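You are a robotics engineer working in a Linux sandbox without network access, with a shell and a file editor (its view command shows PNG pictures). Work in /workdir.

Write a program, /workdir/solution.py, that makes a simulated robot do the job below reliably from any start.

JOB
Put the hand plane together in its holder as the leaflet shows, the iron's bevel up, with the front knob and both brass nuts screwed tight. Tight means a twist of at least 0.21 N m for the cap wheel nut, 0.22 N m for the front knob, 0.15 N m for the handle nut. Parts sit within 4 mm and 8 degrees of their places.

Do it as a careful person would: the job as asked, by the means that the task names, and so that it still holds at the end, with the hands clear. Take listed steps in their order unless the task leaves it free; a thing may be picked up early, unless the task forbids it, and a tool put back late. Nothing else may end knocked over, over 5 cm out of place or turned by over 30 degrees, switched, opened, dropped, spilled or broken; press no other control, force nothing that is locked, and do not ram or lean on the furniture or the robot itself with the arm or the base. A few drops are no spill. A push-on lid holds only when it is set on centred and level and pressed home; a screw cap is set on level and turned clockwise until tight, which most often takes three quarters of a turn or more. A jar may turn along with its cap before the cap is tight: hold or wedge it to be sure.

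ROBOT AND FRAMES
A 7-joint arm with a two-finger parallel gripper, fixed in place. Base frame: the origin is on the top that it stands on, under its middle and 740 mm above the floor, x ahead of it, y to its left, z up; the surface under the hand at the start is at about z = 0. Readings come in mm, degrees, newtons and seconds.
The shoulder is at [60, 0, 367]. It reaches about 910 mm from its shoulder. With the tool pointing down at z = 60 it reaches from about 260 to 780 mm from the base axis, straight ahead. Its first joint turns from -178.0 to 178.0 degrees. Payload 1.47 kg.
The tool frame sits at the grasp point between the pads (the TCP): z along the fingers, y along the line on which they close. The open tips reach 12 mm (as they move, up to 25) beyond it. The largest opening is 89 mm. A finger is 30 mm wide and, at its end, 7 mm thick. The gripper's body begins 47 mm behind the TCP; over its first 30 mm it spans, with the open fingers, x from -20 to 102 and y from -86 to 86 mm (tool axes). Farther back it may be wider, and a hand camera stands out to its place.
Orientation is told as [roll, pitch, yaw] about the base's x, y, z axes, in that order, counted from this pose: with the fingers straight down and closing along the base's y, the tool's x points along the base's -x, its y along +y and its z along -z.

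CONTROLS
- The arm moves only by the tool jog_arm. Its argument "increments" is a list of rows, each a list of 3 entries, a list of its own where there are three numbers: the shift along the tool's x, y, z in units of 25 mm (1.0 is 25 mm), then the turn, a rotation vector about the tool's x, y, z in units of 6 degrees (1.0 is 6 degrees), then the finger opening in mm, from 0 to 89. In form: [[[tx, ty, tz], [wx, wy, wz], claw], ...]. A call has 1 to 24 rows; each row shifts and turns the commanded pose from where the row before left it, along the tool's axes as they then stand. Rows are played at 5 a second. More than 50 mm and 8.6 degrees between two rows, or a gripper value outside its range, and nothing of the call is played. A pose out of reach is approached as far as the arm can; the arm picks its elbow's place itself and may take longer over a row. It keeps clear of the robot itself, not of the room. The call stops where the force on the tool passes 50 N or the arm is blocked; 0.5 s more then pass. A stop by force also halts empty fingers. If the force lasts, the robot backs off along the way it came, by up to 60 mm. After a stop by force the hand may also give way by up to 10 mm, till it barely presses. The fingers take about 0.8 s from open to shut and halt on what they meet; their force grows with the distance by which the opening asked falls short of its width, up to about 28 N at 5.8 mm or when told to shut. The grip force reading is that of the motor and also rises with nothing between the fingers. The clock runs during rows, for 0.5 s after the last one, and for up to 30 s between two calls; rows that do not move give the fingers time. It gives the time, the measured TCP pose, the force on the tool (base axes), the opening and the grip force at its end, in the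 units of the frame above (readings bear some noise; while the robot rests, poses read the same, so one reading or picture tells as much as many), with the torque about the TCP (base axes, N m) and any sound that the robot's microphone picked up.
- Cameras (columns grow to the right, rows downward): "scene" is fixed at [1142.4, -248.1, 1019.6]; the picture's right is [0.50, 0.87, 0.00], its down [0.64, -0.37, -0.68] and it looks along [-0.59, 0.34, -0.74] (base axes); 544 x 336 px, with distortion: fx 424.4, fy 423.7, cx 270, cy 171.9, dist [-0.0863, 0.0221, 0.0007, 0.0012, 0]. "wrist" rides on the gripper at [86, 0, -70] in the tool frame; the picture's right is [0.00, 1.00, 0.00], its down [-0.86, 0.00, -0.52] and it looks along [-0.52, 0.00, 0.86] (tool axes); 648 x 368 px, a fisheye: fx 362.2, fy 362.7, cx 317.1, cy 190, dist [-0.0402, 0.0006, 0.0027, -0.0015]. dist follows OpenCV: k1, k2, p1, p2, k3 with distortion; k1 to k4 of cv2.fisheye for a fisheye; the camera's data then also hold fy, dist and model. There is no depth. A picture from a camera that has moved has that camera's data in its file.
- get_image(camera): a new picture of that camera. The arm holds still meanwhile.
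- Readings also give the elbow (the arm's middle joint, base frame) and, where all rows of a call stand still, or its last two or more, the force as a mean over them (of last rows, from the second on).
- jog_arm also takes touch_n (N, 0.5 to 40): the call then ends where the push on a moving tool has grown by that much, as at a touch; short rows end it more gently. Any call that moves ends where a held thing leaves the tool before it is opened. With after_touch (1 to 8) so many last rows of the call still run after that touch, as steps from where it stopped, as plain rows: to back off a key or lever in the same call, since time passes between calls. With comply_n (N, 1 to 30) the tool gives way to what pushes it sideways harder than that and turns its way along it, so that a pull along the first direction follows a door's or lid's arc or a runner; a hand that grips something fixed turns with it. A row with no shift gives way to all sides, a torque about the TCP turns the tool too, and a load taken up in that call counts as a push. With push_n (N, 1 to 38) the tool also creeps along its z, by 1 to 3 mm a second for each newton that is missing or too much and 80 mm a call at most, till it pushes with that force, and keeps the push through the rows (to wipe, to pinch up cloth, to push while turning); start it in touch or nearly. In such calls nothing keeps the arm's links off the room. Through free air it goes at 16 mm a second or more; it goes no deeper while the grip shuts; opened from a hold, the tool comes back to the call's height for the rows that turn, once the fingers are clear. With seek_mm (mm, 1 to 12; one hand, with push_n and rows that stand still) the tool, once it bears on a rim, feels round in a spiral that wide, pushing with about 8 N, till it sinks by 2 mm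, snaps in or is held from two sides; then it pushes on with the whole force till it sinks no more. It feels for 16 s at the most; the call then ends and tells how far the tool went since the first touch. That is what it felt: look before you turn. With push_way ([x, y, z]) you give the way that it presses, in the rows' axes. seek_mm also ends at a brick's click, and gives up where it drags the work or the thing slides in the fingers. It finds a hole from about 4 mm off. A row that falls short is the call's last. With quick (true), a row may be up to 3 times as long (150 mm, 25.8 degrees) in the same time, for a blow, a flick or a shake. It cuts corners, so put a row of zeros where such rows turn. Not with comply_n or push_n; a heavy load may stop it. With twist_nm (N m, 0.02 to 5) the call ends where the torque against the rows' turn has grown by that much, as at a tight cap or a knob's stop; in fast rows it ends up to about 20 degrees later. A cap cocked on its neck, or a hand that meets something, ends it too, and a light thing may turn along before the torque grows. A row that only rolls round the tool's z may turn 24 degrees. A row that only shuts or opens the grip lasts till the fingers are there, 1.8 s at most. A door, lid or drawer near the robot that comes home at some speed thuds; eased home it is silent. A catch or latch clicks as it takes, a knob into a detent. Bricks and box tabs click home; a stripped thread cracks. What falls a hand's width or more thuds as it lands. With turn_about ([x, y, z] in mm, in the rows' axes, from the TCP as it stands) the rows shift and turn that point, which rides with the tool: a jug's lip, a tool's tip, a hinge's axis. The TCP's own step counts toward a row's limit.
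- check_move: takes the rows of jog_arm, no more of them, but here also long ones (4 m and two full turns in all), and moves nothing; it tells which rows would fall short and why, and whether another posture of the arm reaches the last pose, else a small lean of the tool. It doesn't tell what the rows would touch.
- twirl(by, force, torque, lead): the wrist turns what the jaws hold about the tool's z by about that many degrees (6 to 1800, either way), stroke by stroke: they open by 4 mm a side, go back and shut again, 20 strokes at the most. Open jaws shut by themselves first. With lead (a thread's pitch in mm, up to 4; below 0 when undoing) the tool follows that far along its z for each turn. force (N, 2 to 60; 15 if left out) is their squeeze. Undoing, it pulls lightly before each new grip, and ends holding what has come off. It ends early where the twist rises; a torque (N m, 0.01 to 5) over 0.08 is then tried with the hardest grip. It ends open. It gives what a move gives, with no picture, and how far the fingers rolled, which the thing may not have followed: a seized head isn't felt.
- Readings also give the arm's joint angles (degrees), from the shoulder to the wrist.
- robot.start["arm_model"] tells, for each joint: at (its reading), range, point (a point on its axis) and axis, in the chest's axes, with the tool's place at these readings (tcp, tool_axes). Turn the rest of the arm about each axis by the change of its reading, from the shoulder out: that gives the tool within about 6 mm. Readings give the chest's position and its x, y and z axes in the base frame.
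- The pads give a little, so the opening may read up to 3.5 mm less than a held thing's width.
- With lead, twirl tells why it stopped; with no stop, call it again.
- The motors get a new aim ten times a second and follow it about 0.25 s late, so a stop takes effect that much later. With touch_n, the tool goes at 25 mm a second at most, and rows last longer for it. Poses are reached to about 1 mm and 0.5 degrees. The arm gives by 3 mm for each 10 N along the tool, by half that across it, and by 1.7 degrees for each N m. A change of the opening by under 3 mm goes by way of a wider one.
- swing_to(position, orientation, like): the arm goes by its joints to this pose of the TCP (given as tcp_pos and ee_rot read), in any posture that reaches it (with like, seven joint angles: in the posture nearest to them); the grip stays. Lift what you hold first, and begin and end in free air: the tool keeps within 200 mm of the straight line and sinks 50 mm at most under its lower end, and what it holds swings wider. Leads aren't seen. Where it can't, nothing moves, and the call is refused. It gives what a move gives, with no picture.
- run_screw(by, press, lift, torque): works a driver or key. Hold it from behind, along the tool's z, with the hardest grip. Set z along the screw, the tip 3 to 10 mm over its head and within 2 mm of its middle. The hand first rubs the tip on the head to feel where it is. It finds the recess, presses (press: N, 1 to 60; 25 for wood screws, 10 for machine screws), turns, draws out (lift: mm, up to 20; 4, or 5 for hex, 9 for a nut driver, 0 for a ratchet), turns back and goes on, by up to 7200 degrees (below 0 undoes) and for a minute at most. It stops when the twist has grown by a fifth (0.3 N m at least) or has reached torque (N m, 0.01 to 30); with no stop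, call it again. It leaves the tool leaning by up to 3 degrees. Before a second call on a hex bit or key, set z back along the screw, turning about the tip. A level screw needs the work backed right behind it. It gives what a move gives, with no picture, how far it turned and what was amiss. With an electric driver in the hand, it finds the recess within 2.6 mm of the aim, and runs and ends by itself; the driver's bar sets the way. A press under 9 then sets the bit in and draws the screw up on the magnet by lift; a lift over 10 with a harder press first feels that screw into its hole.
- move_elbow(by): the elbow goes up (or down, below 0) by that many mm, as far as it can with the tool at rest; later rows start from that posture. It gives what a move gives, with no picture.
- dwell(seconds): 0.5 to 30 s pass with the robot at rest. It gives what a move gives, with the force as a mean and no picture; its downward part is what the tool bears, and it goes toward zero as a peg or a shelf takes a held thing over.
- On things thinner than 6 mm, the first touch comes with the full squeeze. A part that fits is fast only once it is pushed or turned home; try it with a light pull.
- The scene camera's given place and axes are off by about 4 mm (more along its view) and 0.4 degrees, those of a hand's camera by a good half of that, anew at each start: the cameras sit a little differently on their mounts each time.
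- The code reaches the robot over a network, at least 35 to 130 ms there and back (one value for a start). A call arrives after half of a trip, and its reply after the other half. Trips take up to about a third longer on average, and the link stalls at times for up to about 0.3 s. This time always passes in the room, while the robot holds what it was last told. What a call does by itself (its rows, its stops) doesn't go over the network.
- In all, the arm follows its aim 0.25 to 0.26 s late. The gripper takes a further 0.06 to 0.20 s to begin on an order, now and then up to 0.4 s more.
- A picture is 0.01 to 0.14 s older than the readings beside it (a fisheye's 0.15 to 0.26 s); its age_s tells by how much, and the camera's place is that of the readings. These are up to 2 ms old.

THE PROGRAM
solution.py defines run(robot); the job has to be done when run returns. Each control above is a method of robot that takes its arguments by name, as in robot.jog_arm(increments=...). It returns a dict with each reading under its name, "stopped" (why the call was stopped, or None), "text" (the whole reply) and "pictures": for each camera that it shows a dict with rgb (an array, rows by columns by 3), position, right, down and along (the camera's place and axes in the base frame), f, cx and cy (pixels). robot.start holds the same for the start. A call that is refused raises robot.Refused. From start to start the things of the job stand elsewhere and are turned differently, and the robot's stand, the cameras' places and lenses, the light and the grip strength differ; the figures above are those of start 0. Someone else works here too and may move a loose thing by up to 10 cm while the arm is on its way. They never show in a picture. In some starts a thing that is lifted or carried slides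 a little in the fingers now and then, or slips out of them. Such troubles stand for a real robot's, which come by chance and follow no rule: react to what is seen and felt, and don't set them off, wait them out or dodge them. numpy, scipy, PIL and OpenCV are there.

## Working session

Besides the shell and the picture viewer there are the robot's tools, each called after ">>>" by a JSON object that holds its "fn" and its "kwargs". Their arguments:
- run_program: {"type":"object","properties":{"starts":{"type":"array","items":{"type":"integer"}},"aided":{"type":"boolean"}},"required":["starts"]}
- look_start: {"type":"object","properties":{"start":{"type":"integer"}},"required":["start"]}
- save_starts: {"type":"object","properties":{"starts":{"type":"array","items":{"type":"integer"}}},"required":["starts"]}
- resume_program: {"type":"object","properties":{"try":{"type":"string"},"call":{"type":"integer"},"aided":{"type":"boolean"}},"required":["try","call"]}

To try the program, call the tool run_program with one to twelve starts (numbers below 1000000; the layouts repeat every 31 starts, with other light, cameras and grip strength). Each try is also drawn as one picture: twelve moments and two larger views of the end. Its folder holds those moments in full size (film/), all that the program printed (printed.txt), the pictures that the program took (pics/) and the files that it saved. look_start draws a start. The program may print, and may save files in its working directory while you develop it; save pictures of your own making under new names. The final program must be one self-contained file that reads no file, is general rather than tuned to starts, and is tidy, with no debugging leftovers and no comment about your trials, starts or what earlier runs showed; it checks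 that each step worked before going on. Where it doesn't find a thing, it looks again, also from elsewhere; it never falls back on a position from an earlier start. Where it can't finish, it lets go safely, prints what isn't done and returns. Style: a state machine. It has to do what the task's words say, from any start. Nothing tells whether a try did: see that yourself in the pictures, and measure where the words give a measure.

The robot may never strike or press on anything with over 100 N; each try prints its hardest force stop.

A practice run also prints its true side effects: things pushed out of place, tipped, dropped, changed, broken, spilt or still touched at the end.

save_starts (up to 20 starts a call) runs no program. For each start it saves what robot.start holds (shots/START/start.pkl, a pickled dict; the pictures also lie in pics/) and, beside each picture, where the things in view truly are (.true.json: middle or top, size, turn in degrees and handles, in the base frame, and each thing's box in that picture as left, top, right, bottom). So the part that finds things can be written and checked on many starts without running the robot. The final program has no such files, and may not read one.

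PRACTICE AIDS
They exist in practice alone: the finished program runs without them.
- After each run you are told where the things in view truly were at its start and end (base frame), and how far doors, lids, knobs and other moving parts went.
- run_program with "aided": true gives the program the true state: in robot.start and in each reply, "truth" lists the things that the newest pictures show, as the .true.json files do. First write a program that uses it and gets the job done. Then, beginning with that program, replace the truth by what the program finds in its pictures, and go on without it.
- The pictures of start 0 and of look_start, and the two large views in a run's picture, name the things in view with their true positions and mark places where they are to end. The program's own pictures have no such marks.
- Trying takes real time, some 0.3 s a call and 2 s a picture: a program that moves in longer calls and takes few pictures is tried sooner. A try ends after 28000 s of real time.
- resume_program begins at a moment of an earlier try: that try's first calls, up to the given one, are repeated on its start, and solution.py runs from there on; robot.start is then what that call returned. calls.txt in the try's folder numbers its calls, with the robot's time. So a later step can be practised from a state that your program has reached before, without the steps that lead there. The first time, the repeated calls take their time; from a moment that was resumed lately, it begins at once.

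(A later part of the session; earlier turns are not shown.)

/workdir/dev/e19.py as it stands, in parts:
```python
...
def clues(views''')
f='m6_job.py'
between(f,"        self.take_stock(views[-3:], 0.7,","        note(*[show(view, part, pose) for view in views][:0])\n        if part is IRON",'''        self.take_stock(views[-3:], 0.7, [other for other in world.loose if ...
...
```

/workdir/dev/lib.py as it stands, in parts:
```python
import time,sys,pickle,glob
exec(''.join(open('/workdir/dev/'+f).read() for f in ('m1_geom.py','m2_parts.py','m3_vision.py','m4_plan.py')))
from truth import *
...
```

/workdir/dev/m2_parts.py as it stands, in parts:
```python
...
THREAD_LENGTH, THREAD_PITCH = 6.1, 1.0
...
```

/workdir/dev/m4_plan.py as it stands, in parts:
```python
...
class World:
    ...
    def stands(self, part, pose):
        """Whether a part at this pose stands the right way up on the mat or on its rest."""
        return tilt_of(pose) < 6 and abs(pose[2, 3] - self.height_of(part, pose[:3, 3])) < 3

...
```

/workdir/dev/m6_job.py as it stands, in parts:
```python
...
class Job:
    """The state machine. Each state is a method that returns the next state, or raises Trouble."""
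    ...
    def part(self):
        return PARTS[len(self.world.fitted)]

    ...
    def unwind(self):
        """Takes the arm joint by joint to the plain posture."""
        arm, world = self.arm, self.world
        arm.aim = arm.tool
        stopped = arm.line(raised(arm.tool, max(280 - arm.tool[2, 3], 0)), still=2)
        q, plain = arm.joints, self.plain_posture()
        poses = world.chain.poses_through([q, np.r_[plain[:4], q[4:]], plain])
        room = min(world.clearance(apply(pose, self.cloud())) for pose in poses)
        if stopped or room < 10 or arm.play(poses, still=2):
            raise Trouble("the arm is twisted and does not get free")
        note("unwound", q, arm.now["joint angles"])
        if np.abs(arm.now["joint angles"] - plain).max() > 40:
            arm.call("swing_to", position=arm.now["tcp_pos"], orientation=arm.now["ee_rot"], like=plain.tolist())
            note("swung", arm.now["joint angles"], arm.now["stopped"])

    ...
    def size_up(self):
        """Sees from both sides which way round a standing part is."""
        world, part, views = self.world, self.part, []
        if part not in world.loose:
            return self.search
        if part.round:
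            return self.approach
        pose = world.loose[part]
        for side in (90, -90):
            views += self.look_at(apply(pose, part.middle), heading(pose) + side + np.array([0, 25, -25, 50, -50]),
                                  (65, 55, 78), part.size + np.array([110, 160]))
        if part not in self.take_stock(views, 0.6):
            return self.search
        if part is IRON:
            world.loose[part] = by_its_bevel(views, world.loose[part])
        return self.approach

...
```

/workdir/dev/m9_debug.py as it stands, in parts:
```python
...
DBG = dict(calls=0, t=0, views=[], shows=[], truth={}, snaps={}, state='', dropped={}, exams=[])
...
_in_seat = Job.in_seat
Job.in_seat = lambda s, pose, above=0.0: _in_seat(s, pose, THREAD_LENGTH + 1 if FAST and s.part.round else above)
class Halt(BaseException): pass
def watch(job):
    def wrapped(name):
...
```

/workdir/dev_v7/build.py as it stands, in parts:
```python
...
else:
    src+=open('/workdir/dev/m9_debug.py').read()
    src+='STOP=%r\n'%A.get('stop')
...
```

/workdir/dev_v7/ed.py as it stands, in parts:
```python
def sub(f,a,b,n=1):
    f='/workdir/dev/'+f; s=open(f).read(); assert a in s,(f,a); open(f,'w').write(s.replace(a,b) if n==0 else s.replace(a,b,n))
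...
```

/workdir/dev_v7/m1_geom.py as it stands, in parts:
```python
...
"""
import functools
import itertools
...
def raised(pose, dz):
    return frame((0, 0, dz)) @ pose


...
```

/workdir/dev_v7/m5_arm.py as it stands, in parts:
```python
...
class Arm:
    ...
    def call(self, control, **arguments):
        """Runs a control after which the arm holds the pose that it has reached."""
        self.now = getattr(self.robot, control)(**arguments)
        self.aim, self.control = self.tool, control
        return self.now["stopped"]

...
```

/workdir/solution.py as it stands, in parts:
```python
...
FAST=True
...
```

```bash
cd /workdir/dev; python3 - <<'E'
from ed import *
f='m6_job.py'
sub(f,'''        if part not in world.loose:
            return self.search
        if part.round:''','''        if part not in world.loose or not world.stands(part, world.loose[part]):
            return self.search
        if part.round:''')
sub(f,'''            arm.call("swing_to", position=arm.now["tcp_pos"], orientation=arm.now["ee_rot"], like=plain.tolist())
''','''            with contextlib.suppress(self.robot.Refused):
                arm.call("swing_to", position=arm.now["tcp_pos"], orientation=arm.now["ee_rot"], like=plain.tolist())
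''')
sub('m1_geom.py','import functools','import contextlib\nimport functools')
sub('m9_debug.py',"Job.in_seat = lambda s, pose, above=0.0: _in_seat(s, pose, THREAD_LENGTH + 1 if FAST and s.part.round else above)","Job.in_seat = lambda s, pose, above=0.0: _in_seat(s, pose, THREAD_LENGTH + 1 if FAST and s.part.round else above)\n_seat = Job.seat\nJob.seat = property(lambda s: raised(_seat.fget(s), 5.8 * (FAST and DBG['state'].startswith('inspect') and s.part.round)))")
E
./build.py fast drop='(0.05,0.95)' maxt=10
```

```text
built 2269 lines
```

>>> {"fn": "run_program", "kwargs": {"starts": [102,103,106,109,111,99,112,113,114,115,116,117], "aided": true}}

```text
start 102: the program ran to its end; ended at 1874 s after 1026 calls; force stops 0; side effects: none; picture: runs/044_start102/film.png
truly, at the start (base frame, mm): depth adjuster middle [414.0, 249.0, 10.0], turned -64.0 degrees; plane iron middle [261.0, 142.0, 16.0], turned -34.0 degrees; lever cap middle [258.0, 328.0, 10.0], turned 25.0 degrees; mouth lever middle [602.0, 234.0, 10.0], turned 19.0 degrees; plane handle middle [532.0, 72.0, 50.0], turned -161.0 degrees; cap wheel nut middle [403.0, 158.0, 14.0], turned -112.0 degrees; front knob middle [747.0, 285.0, 27.0], turned -78.0 degrees; handle nut middle [691.0, 108.0, 8.0], turned 100.0 degrees; leaflet middle [491.0, 534.0, 133.0], turned 3.0 degrees; plane body middle [500.0, 350.0, 67.0], turned 0.0 degrees
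truly, at the end (base frame, mm): depth adjuster middle [528.0, 349.0, 22.0], turned 0.0 degrees; plane iron middle [485.0, 350.0, 25.0], turned 0.0 degrees; lever cap middle [479.0, 350.0, 37.0], turned 0.0 degrees; mouth lever middle [382.0, 350.0, 28.0], turned -2.0 degrees; plane handle middle [606.0, 350.0, 68.0], turned -1.0 degrees; cap wheel nut middle [468.0, 350.0, 59.0], turned -166.0 degrees; front knob middle [395.0, 350.0, 53.0], turned -44.0 degrees; handle nut middle [606.0, 350.0, 131.0], turned -47.0 degrees; plane body middle [500.0, 350.0, 67.0], turned 0.0 degrees; leaflet middle [491.0, 534.0, 133.0], turned 3.0 degrees; iron rest middle [262.0, 141.0, 7.0], turned -34.0 degrees
TROUBLE carry handle nut the arm was stopped on its way (stopped in ro ; TROUBLE insert handle nut it is upside down ; END calls 1026 t 1873.8 pictures 250 cpu 217 ; FITTED 8 troubles 2

start 103: the program ran to its end; ended at 1392 s after 787 calls; force stops 0; side effects: none; picture: runs/044_start103/film.png
truly, at the start (base frame, mm): depth adjuster middle [364.0, 557.0, 10.0], turned 2.0 degrees; plane iron middle [138.0, 522.0, 16.0], turned -103.0 degrees; lever cap middle [264.0, 622.0, 10.0], turned -73.0 degrees; mouth lever middle [102.0, 262.0, 10.0], turned 121.0 degrees; plane handle middle [324.0, -53.0, 50.0], turned 60.0 degrees; cap wheel nut middle [251.0, 347.0, 14.0], turned 71.0 degrees; front knob middle [249.0, 262.0, 27.0], turned -70.0 degrees; handle nut middle [184.0, 54.0, 8.0], turned -60.0 degrees; leaflet middle [536.0, 320.0, 133.0], turned -86.0 degrees; plane body middle [350.0, 350.0, 67.0], turned -90.0 degrees
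truly, at the end (base frame, mm): depth adjuster middle [349.0, 321.0, 22.0], turned -90.0 degrees; plane iron middle [349.0, 365.0, 25.0], turned -90.0 degrees; lever cap middle [350.0, 370.0, 38.0], turned -90.0 degrees; mouth lever middle [350.0, 466.0, 28.0], turned -90.0 degrees; plane handle middle [349.0, 244.0, 68.0], turned -90.0 degrees; cap wheel nut middle [350.0, 382.0, 59.0], turned -140.0 degrees; front knob middle [350.0, 455.0, 53.0], turned -11.0 degrees; handle nut middle [349.0, 244.0, 131.0], turned -16.0 degrees; plane body middle [350.0, 350.0, 67.0], turned -90.0 degrees; leaflet middle [536.0, 320.0, 133.0], turned -86.0 degrees; iron rest middle [96.0, 559.0, 7.0], turned -162.0 degrees
END calls 787 t 1391.8 pictures 200 cpu 181 ; FITTED 8 troubles 0

start 106: the program ran to its end; ended at 2207 s after 1079 calls; force stops 0; side effects: none; picture: runs/044_start106/film.png
truly, at the start (base frame, mm): depth adjuster middle [242.0, 89.0, 10.0], turned 17.0 degrees; plane iron middle [180.0, -12.0, 16.0], turned -48.0 degrees; lever cap middle [342.0, 251.0, 10.0], turned -47.0 degrees; mouth lever middle [362.0, -147.0, 10.0], turned -164.0 degrees; plane handle middle [743.0, -187.0, 50.0], turned 135.0 degrees; cap wheel nut middle [343.0, 11.0, 14.0], turned -92.0 degrees; front knob middle [517.0, -227.0, 27.0], turned -121.0 degrees; handle nut middle [619.0, -249.0, 8.0], turned -85.0 degrees; plane body middle [495.0, 0.0, 67.0], turned -45.0 degrees; leaflet middle [629.0, 139.0, 133.0], turned -40.0 degrees; iron rest middle [181.0, -12.0, 7.0], turned -48.0 degrees
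truly, at the end (base frame, mm): depth adjuster middle [516.0, -21.0, 22.0], turned -45.0 degrees; plane iron middle [361.0, -396.0, 3.0], turned 52.0 degrees; lever cap middle [342.0, 251.0, 10.0], turned -47.0 degrees; mouth lever middle [362.0, -147.0, 10.0], turned -164.0 degrees; plane handle middle [743.0, -187.0, 50.0], turned 135.0 degrees; cap wheel nut middle [343.0, 11.0, 14.0], turned -92.0 degrees; front knob middle [517.0, -227.0, 27.0], turned -121.0 degrees; handle nut middle [619.0, -249.0, 8.0], turned -85.0 degrees
END calls 1079 t 2206.4 pictures 258 cpu 258 ; FITTED 1 troubles 0

start 109: the program ran to its end; ended at 1925 s after 1024 calls; force stops 0; side effects: none; picture: runs/044_start109/film.png
truly, at the start (base frame, mm): depth adjuster middle [228.0, 349.0, 10.0], turned -44.0 degrees; plane iron middle [214.0, 155.0, 16.0], turned -6.0 degrees; lever cap middle [199.0, 432.0, 10.0], turned -1.0 degrees; mouth lever middle [523.0, 272.0, 10.0], turned 125.0 degrees; plane handle middle [756.0, 355.0, 50.0], turned -26.0 degrees; cap wheel nut middle [374.0, 233.0, 14.0], turned 51.0 degrees; front knob middle [530.0, 187.0, 27.0], turned 117.0 degrees; handle nut middle [614.0, 170.0, 8.0], turned 87.0 degrees; iron rest middle [215.0, 155.0, 7.0], turned -6.0 degrees; plane body middle [450.0, 400.0, 67.0], turned 0.0 degrees
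truly, at the end (base frame, mm): depth adjuster middle [480.0, 399.0, 22.0], turned 0.0 degrees; plane iron middle [436.0, 398.0, 26.0], turned -1.0 degrees; lever cap middle [430.0, 399.0, 37.0], turned -1.0 degrees; mouth lever middle [334.0, 400.0, 28.0], turned 0.0 degrees; plane handle middle [556.0, 400.0, 68.0], turned 0.0 degrees; cap wheel nut middle [419.0, 400.0, 59.0], turned 160.0 degrees; front knob middle [346.0, 400.0, 53.0], turned 92.0 degrees; handle nut middle [557.0, 399.0, 131.0], turned 34.0 degrees; plane body middle [451.0, 400.0, 67.0], turned 0.0 degrees; leaflet middle [340.0, 606.0, 133.0], turned 1.0 degrees; iron rest middle [215.0, 155.0, 7.0], turned -6.0 degrees
on the arm was stopped on its way (stopped in ; TROUBLE put_down lever cap the arm was stopped on its way (stopped in  ; TROUBLE carry lever cap the arm was stopped on its way (stopped in row ; TROUBLE approach cap wheel nut it does not lie where it was seen ; TROUBLE put_down handle nut the arm was stopped on its way (stopped in ; END calls 1024 t 1924.9 pictures 236 cpu 218 ; FITTED 8 troubles 5

start 111: the program ran to its end; ended at 2388 s after 1269 calls; force stops 0; side effects: none; picture: runs/044_start111/film.png
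truly, at the start (base frame, mm): depth adjuster middle [467.0, 88.0, 10.0], turned -106.0 degrees; plane iron middle [263.0, 162.0, 16.0], turned -1.0 degrees; lever cap middle [183.0, 390.0, 10.0], turned -28.0 degrees; mouth lever middle [333.0, 232.0, 10.0], turned -115.0 degrees; plane handle middle [448.0, 235.0, 50.0], turned -156.0 degrees; cap wheel nut middle [525.0, 256.0, 14.0], turned -3.0 degrees; front knob middle [611.0, 237.0, 27.0], turned 21.0 degrees; handle nut middle [667.0, 263.0, 8.0], turned 43.0 degrees; iron rest middle [264.0, 162.0, 7.0], turned -1.0 degrees; plane body middle [500.0, 350.0, 67.0], turned 0.0 degrees
truly, at the end (base frame, mm): depth adjuster middle [529.0, 350.0, 22.0], turned 0.0 degrees; plane iron middle [485.0, 349.0, 26.0], turned 0.0 degrees; lever cap middle [479.0, 350.0, 37.0], turned 0.0 degrees; mouth lever middle [382.0, 349.0, 28.0], turned -1.0 degrees; plane handle middle [605.0, 350.0, 68.0], turned 0.0 degrees; cap wheel nut middle [468.0, 350.0, 59.0], turned -52.0 degrees; front knob middle [395.0, 350.0, 53.0], turned 139.0 degrees; handle nut middle [606.0, 349.0, 131.0], turned -130.0 degrees; plane body middle [500.0, 350.0, 67.0], turned 0.0 degrees; iron rest middle [264.0, 162.0, 7.0], turned -1.0 degrees; leaflet middle [571.0, 536.0, 133.0], turned -9.0 degrees
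wn depth adjuster the arm was stopped on its way (stoppe ; TROUBLE pick depth adjuster the hand was stopped in lifting (stopped i ; TROUBLE pick depth adjuster it does not lie where it was seen ; TROUBLE put_down depth adjuster the arm was stopped on its way (stoppe ; TROUBLE put_down mouth lever it has slipped out of the fingers ; END calls 1269 t 2388.2 pictures 291 cpu 312 ; FITTED 8 troubles 8

start 99: the program ran to its end; ended at 1693 s after 900 calls; force stops 1, the hardest at 50 N; side effects: none; picture: runs/044_start99/film.png
truly, at the start (base frame, mm): depth adjuster middle [296.0, 249.0, 10.0], turned -42.0 degrees; plane iron middle [21.0, 273.0, 16.0], turned -13.0 degrees; lever cap middle [98.0, 487.0, 10.0], turned -33.0 degrees; mouth lever middle [758.0, 270.0, 10.0], turned 53.0 degrees; plane handle middle [389.0, 262.0, 50.0], turned 170.0 degrees; cap wheel nut middle [379.0, 203.0, 14.0], turned -157.0 degrees; front knob middle [479.0, 197.0, 27.0], turned 27.0 degrees; handle nut middle [609.0, 164.0, 8.0], turned 35.0 degrees; plane body middle [350.0, 350.0, 67.0], turned 0.0 degrees; leaflet middle [384.0, 565.0, 133.0], turned 2.0 degrees
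truly, at the end (base frame, mm): depth adjuster middle [378.0, 349.0, 22.0], turned 0.0 degrees; plane iron middle [336.0, 349.0, 26.0], turned 0.0 degrees; lever cap middle [329.0, 350.0, 37.0], turned 0.0 degrees; mouth lever middle [232.0, 349.0, 28.0], turned -4.0 degrees; plane handle middle [457.0, 350.0, 68.0], turned 0.0 degrees; cap wheel nut middle [318.0, 349.0, 59.0], turned -120.0 degrees; front knob middle [245.0, 349.0, 53.0], turned 167.0 degrees; handle nut middle [456.0, 350.0, 131.0], turned -153.0 degrees; plane body middle [350.0, 350.0, 67.0], turned 0.0 degrees; leaflet middle [384.0, 565.0, 133.0], turned 2.0 degrees; iron rest middle [22.0, 273.0, 7.0], turned -13.0 degrees
TROUBLE pick plane iron the fingers did not close on it ; TROUBLE carry lever cap row 1 steps farther than a row can; nothing mo ; END calls 900 t 1692.5 pictures 214 cpu 215 ; FITTED 8 troubles 2

start 112: the program ran to its end; ended at 1693 s after 941 calls; force stops 0; side effects: none; picture: runs/044_start112/film.png
truly, at the start (base frame, mm): depth adjuster middle [389.0, 154.0, 10.0], turned 151.0 degrees; plane iron middle [237.0, 297.0, 16.0], turned 39.0 degrees; lever cap middle [130.0, 443.0, 10.0], turned -6.0 degrees; mouth lever middle [761.0, 308.0, 10.0], turned 112.0 degrees; plane handle middle [561.0, 270.0, 50.0], turned 12.0 degrees; cap wheel nut middle [483.0, 250.0, 14.0], turned 1.0 degrees; front knob middle [525.0, 165.0, 27.0], turned 28.0 degrees; handle nut middle [623.0, 149.0, 8.0], turned 29.0 degrees
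truly, at the end (base frame, mm): depth adjuster middle [480.0, 400.0, 22.0], turned 0.0 degrees; plane iron middle [436.0, 400.0, 26.0], turned 0.0 degrees; lever cap middle [429.0, 400.0, 37.0], turned 0.0 degrees; mouth lever middle [333.0, 401.0, 28.0], turned 0.0 degrees; plane handle middle [556.0, 399.0, 68.0], turned 0.0 degrees; cap wheel nut middle [418.0, 400.0, 59.0], turned -76.0 degrees; front knob middle [345.0, 400.0, 53.0], turned -84.0 degrees; handle nut middle [556.0, 400.0, 131.0], turned -122.0 degrees; plane body middle [450.0, 400.0, 67.0], turned 0.0 degrees; iron rest middle [220.0, 299.0, 7.0], turned 44.0 degrees; leaflet middle [406.0, 588.0, 133.0], turned 6.0 degrees
END calls 941 t 1693.0 pictures 219 cpu 199 ; FITTED 8 troubles 0

start 113: the program ran to its end; ended at 2390 s after 1305 calls; force stops 0; side effects: none; picture: runs/044_start113/film.png
truly, at the start (base frame, mm): depth adjuster middle [602.0, 249.0, 10.0], turned -161.0 degrees; plane iron middle [613.0, 352.0, 16.0], turned -134.0 degrees; lever cap middle [759.0, 170.0, 10.0], turned -127.0 degrees; mouth lever middle [272.0, -129.0, 10.0], turned 113.0 degrees; plane handle middle [220.0, -200.0, 50.0], turned 23.0 degrees; cap wheel nut middle [509.0, 127.0, 14.0], turned 153.0 degrees; front knob middle [409.0, 62.0, 27.0], turned -128.0 degrees; handle nut middle [406.0, -165.0, 8.0], turned 161.0 degrees; plane body middle [566.0, 0.0, 67.0], turned -135.0 degrees
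truly, at the end (base frame, mm): depth adjuster middle [545.0, -20.0, 22.0], turned -135.0 degrees; plane iron middle [576.0, 10.0, 25.0], turned -135.0 degrees; lever cap middle [580.0, 14.0, 38.0], turned -135.0 degrees; mouth lever middle [649.0, 83.0, 28.0], turned -135.0 degrees; plane handle middle [491.0, -75.0, 68.0], turned -135.0 degrees; cap wheel nut middle [588.0, 22.0, 59.0], turned -99.0 degrees; front knob middle [640.0, 74.0, 53.0], turned -162.0 degrees; handle nut middle [490.0, -75.0, 131.0], turned 173.0 degrees; plane body middle [566.0, 0.0, 67.0], turned -135.0 degrees; leaflet middle [798.0, -49.0, 133.0], turned -135.0 degrees; iron rest middle [612.0, 354.0, 7.0], turned -136.0 degrees
 cap wheel nut row 1 steps farther than a row can; nothin ; TROUBLE pick cap wheel nut it does not lie where it was seen ; TROUBLE carry cap wheel nut the arm was stopped on its way (stopped in ; TROUBLE put_down front knob it has slipped out of the fingers ; TROUBLE put_down handle nut the arm was stopped on its way (stopped in ; END calls 1305 t 2390.4 pictures 303 cpu 290 ; FITTED 8 troubles 10

start 114: the program ran to its end; ended at 1798 s after 958 calls; force stops 0; side effects: none; picture: runs/044_start114/film.png
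truly, at the start (base frame, mm): depth adjuster middle [506.0, 255.0, 10.0], turned -166.0 degrees; plane iron middle [234.0, 207.0, 16.0], turned -3.0 degrees; lever cap middle [148.0, 501.0, 10.0], turned 30.0 degrees; mouth lever middle [186.0, 375.0, 10.0], turned -52.0 degrees; plane handle middle [630.0, 380.0, 50.0], turned -79.0 degrees; cap wheel nut middle [360.0, 221.0, 14.0], turned 21.0 degrees; front knob middle [613.0, 260.0, 27.0], turned -168.0 degrees; handle nut middle [646.0, 188.0, 8.0], turned -25.0 degrees; plane body middle [400.0, 400.0, 67.0], turned 0.0 degrees; leaflet middle [484.0, 595.0, 133.0], turned -5.0 degrees
truly, at the end (base frame, mm): depth adjuster middle [428.0, 400.0, 22.0], turned 0.0 degrees; plane iron middle [384.0, 399.0, 25.0], turned 0.0 degrees; lever cap middle [379.0, 399.0, 37.0], turned 1.0 degrees; mouth lever middle [283.0, 400.0, 28.0], turned 0.0 degrees; plane handle middle [506.0, 401.0, 68.0], turned 1.0 degrees; cap wheel nut middle [367.0, 400.0, 59.0], turned 96.0 degrees; front knob middle [294.0, 400.0, 53.0], turned -57.0 degrees; handle nut middle [505.0, 400.0, 131.0], turned 162.0 degrees; plane body middle [399.0, 400.0, 67.0], turned 0.0 degrees; iron rest middle [235.0, 207.0, 7.0], turned -3.0 degrees; leaflet middle [484.0, 595.0, 133.0], turned -5.0 degrees
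TROUBLE put_down lever cap the arm was stopped on its way (stopped in  ; TROUBLE pick front knob it does not lie where it was seen ; END calls 958 t 1797.4 pictures 223 cpu 283 ; FITTED 8 troubles 2

start 115: the program ran to its end; ended at 1980 s after 1054 calls; force stops 0; side effects: none; picture: runs/044_start115/film.png
truly, at the start (base frame, mm): depth adjuster middle [85.0, 523.0, 10.0], turned 74.0 degrees; plane iron middle [194.0, 115.0, 16.0], turned 30.0 degrees; lever cap middle [114.0, 364.0, 10.0], turned 15.0 degrees; mouth lever middle [710.0, 134.0, 10.0], turned -41.0 degrees; plane handle middle [646.0, 380.0, 50.0], turned -21.0 degrees; cap wheel nut middle [275.0, 232.0, 14.0], turned 75.0 degrees; front knob middle [461.0, 202.0, 27.0], turned -116.0 degrees; handle nut middle [678.0, 290.0, 8.0], turned -26.0 degrees; plane body middle [400.0, 350.0, 67.0], turned 0.0 degrees; leaflet middle [438.0, 555.0, 133.0], turned 1.0 degrees; iron rest middle [195.0, 116.0, 7.0], turned 30.0 degrees
truly, at the end (base frame, mm): depth adjuster middle [428.0, 350.0, 22.0], turned 0.0 degrees; plane iron middle [385.0, 351.0, 25.0], turned 0.0 degrees; lever cap middle [379.0, 350.0, 37.0], turned 0.0 degrees; mouth lever middle [282.0, 350.0, 28.0], turned 0.0 degrees; plane handle middle [505.0, 349.0, 68.0], turned 0.0 degrees; cap wheel nut middle [368.0, 350.0, 59.0], turned -35.0 degrees; front knob middle [295.0, 350.0, 53.0], turned 47.0 degrees; handle nut middle [506.0, 349.0, 131.0], turned 151.0 degrees; plane body middle [400.0, 350.0, 67.0], turned 0.0 degrees; iron rest middle [195.0, 116.0, 7.0], turned 30.0 degrees; leaflet middle [438.0, 555.0, 133.0], turned 1.0 degrees
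TROUBLE pick depth adjuster it does not lie where it was seen ; TROUBLE pick plane iron the hand was stopped in lifting (stopped in ro ; END calls 1054 t 1979.4 pictures 253 cpu 262 ; FITTED 8 troubles 2

start 116: the program ran to its end; ended at 1996 s after 1055 calls; force stops 0; side effects: none; picture: runs/044_start116/film.png
truly, at the start (base frame, mm): depth adjuster middle [450.0, 241.0, 10.0], turned -87.0 degrees; plane iron middle [699.0, 303.0, 16.0], turned -138.0 degrees; lever cap middle [782.0, 124.0, 10.0], turned -132.0 degrees; mouth lever middle [458.0, -236.0, 10.0], turned -105.0 degrees; plane handle middle [381.0, -328.0, 50.0], turned 121.0 degrees; cap wheel nut middle [547.0, 160.0, 14.0], turned -5.0 degrees; front knob middle [346.0, 74.0, 27.0], turned -21.0 degrees; handle nut middle [335.0, -70.0, 8.0], turned 123.0 degrees; plane body middle [566.0, 0.0, 67.0], turned -135.0 degrees; leaflet middle [756.0, -108.0, 133.0], turned -132.0 degrees
truly, at the end (base frame, mm): depth adjuster middle [545.0, -20.0, 22.0], turned -136.0 degrees; plane iron middle [576.0, 10.0, 26.0], turned -135.0 degrees; lever cap middle [580.0, 15.0, 37.0], turned -136.0 degrees; mouth lever middle [648.0, 83.0, 28.0], turned -135.0 degrees; plane handle middle [491.0, -75.0, 68.0], turned -135.0 degrees; cap wheel nut middle [588.0, 23.0, 59.0], turned 11.0 degrees; front knob middle [640.0, 75.0, 53.0], turned -102.0 degrees; handle nut middle [490.0, -75.0, 131.0], turned -158.0 degrees; plane body middle [565.0, 0.0, 67.0], turned -135.0 degrees; leaflet middle [756.0, -108.0, 133.0], turned -132.0 degrees; iron rest middle [698.0, 302.0, 7.0], turned -138.0 degrees
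een ; TROUBLE pick depth adjuster it does not lie where it was seen ; TROUBLE pick plane iron the fingers did not close on it ; TROUBLE put_down cap wheel nut the arm was stopped on its way (stopped ; TROUBLE pick mouth lever the hand was stopped in lifting (stopped in r ; TROUBLE insert plane handle it has shifted in the fingers ; END calls 1055 t 1995.5 pictures 246 cpu 168 ; FITTED 8 troubles 7

start 117: the program ran to its end; ended at 378 s after 69 calls; force stops 0; side effects: lp adjuster is still touched; picture: runs/044_start117/film.png
truly, at the start (base frame, mm): depth adjuster middle [268.0, 161.0, 10.0], turned 44.0 degrees; plane iron middle [211.0, 34.0, 16.0], turned 33.0 degrees; lever cap middle [177.0, 324.0, 10.0], turned 8.0 degrees; mouth lever middle [323.0, 13.0, 10.0], turned 154.0 degrees; plane handle middle [463.0, 60.0, 50.0], turned -84.0 degrees; cap wheel nut middle [345.0, 131.0, 14.0], turned 15.0 degrees; front knob middle [586.0, 59.0, 27.0], turned 16.0 degrees; handle nut middle [616.0, 6.0, 8.0], turned -64.0 degrees; leaflet middle [500.0, 437.0, 133.0], turned -7.0 degrees; plane body middle [450.0, 250.0, 67.0], turned 0.0 degrees
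truly, at the end (base frame, mm): depth adjuster middle [268.0, 160.0, 56.0], turned 45.0 degrees; plane iron middle [211.0, 34.0, 16.0], turned 33.0 degrees; lever cap middle [177.0, 324.0, 10.0], turned 8.0 degrees; mouth lever middle [323.0, 13.0, 10.0], turned 154.0 degrees; plane handle middle [463.0, 60.0, 50.0], turned -84.0 degrees; cap wheel nut middle [345.0, 131.0, 14.0], turned 15.0 degrees; front knob middle [586.0, 59.0, 27.0], turned 16.0 degrees; handle nut middle [616.0, 6.0, 8.0], turned -64.0 degrees; plane body middle [450.0, 250.0, 67.0], turned 0.0 degrees; leaflet middle [500.0, 437.0, 133.0], turned -7.0 degrees
own ; TROUBLE put_down depth adjuster there is no room to set it down ; TROUBLE put_down depth adjuster there is no room to set it down ; TROUBLE put_down depth adjuster there is no room to set it down ; TROUBLE put_down depth adjuster there is no room to set it down ; TROUBLE put_down depth adjuster there is no room to set it down ; END calls 69 t 377.9 pictures 28 cpu 1721 ; FITTED 0 troubles 10
```

```bash
cd /workdir; wc -l dev/m*.py; ls runs | tail -20
```

```text
   120 dev/m1_geom.py
   240 dev/m2_parts.py
   623 dev/m3_vision.py
   356 dev/m4_plan.py
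    99 dev/m5_arm.py
   661 dev/m6_job.py
   162 dev/m9_debug.py
  2261 total
042_start106
042_start107
042_start108
042_start109
042_start110
042_start111
042_start99
043_start109
044_start102
044_start103
044_start106
044_start109
044_start111
044_start112
044_start113
044_start114
044_start115
044_start116
044_start117
044_start99
```

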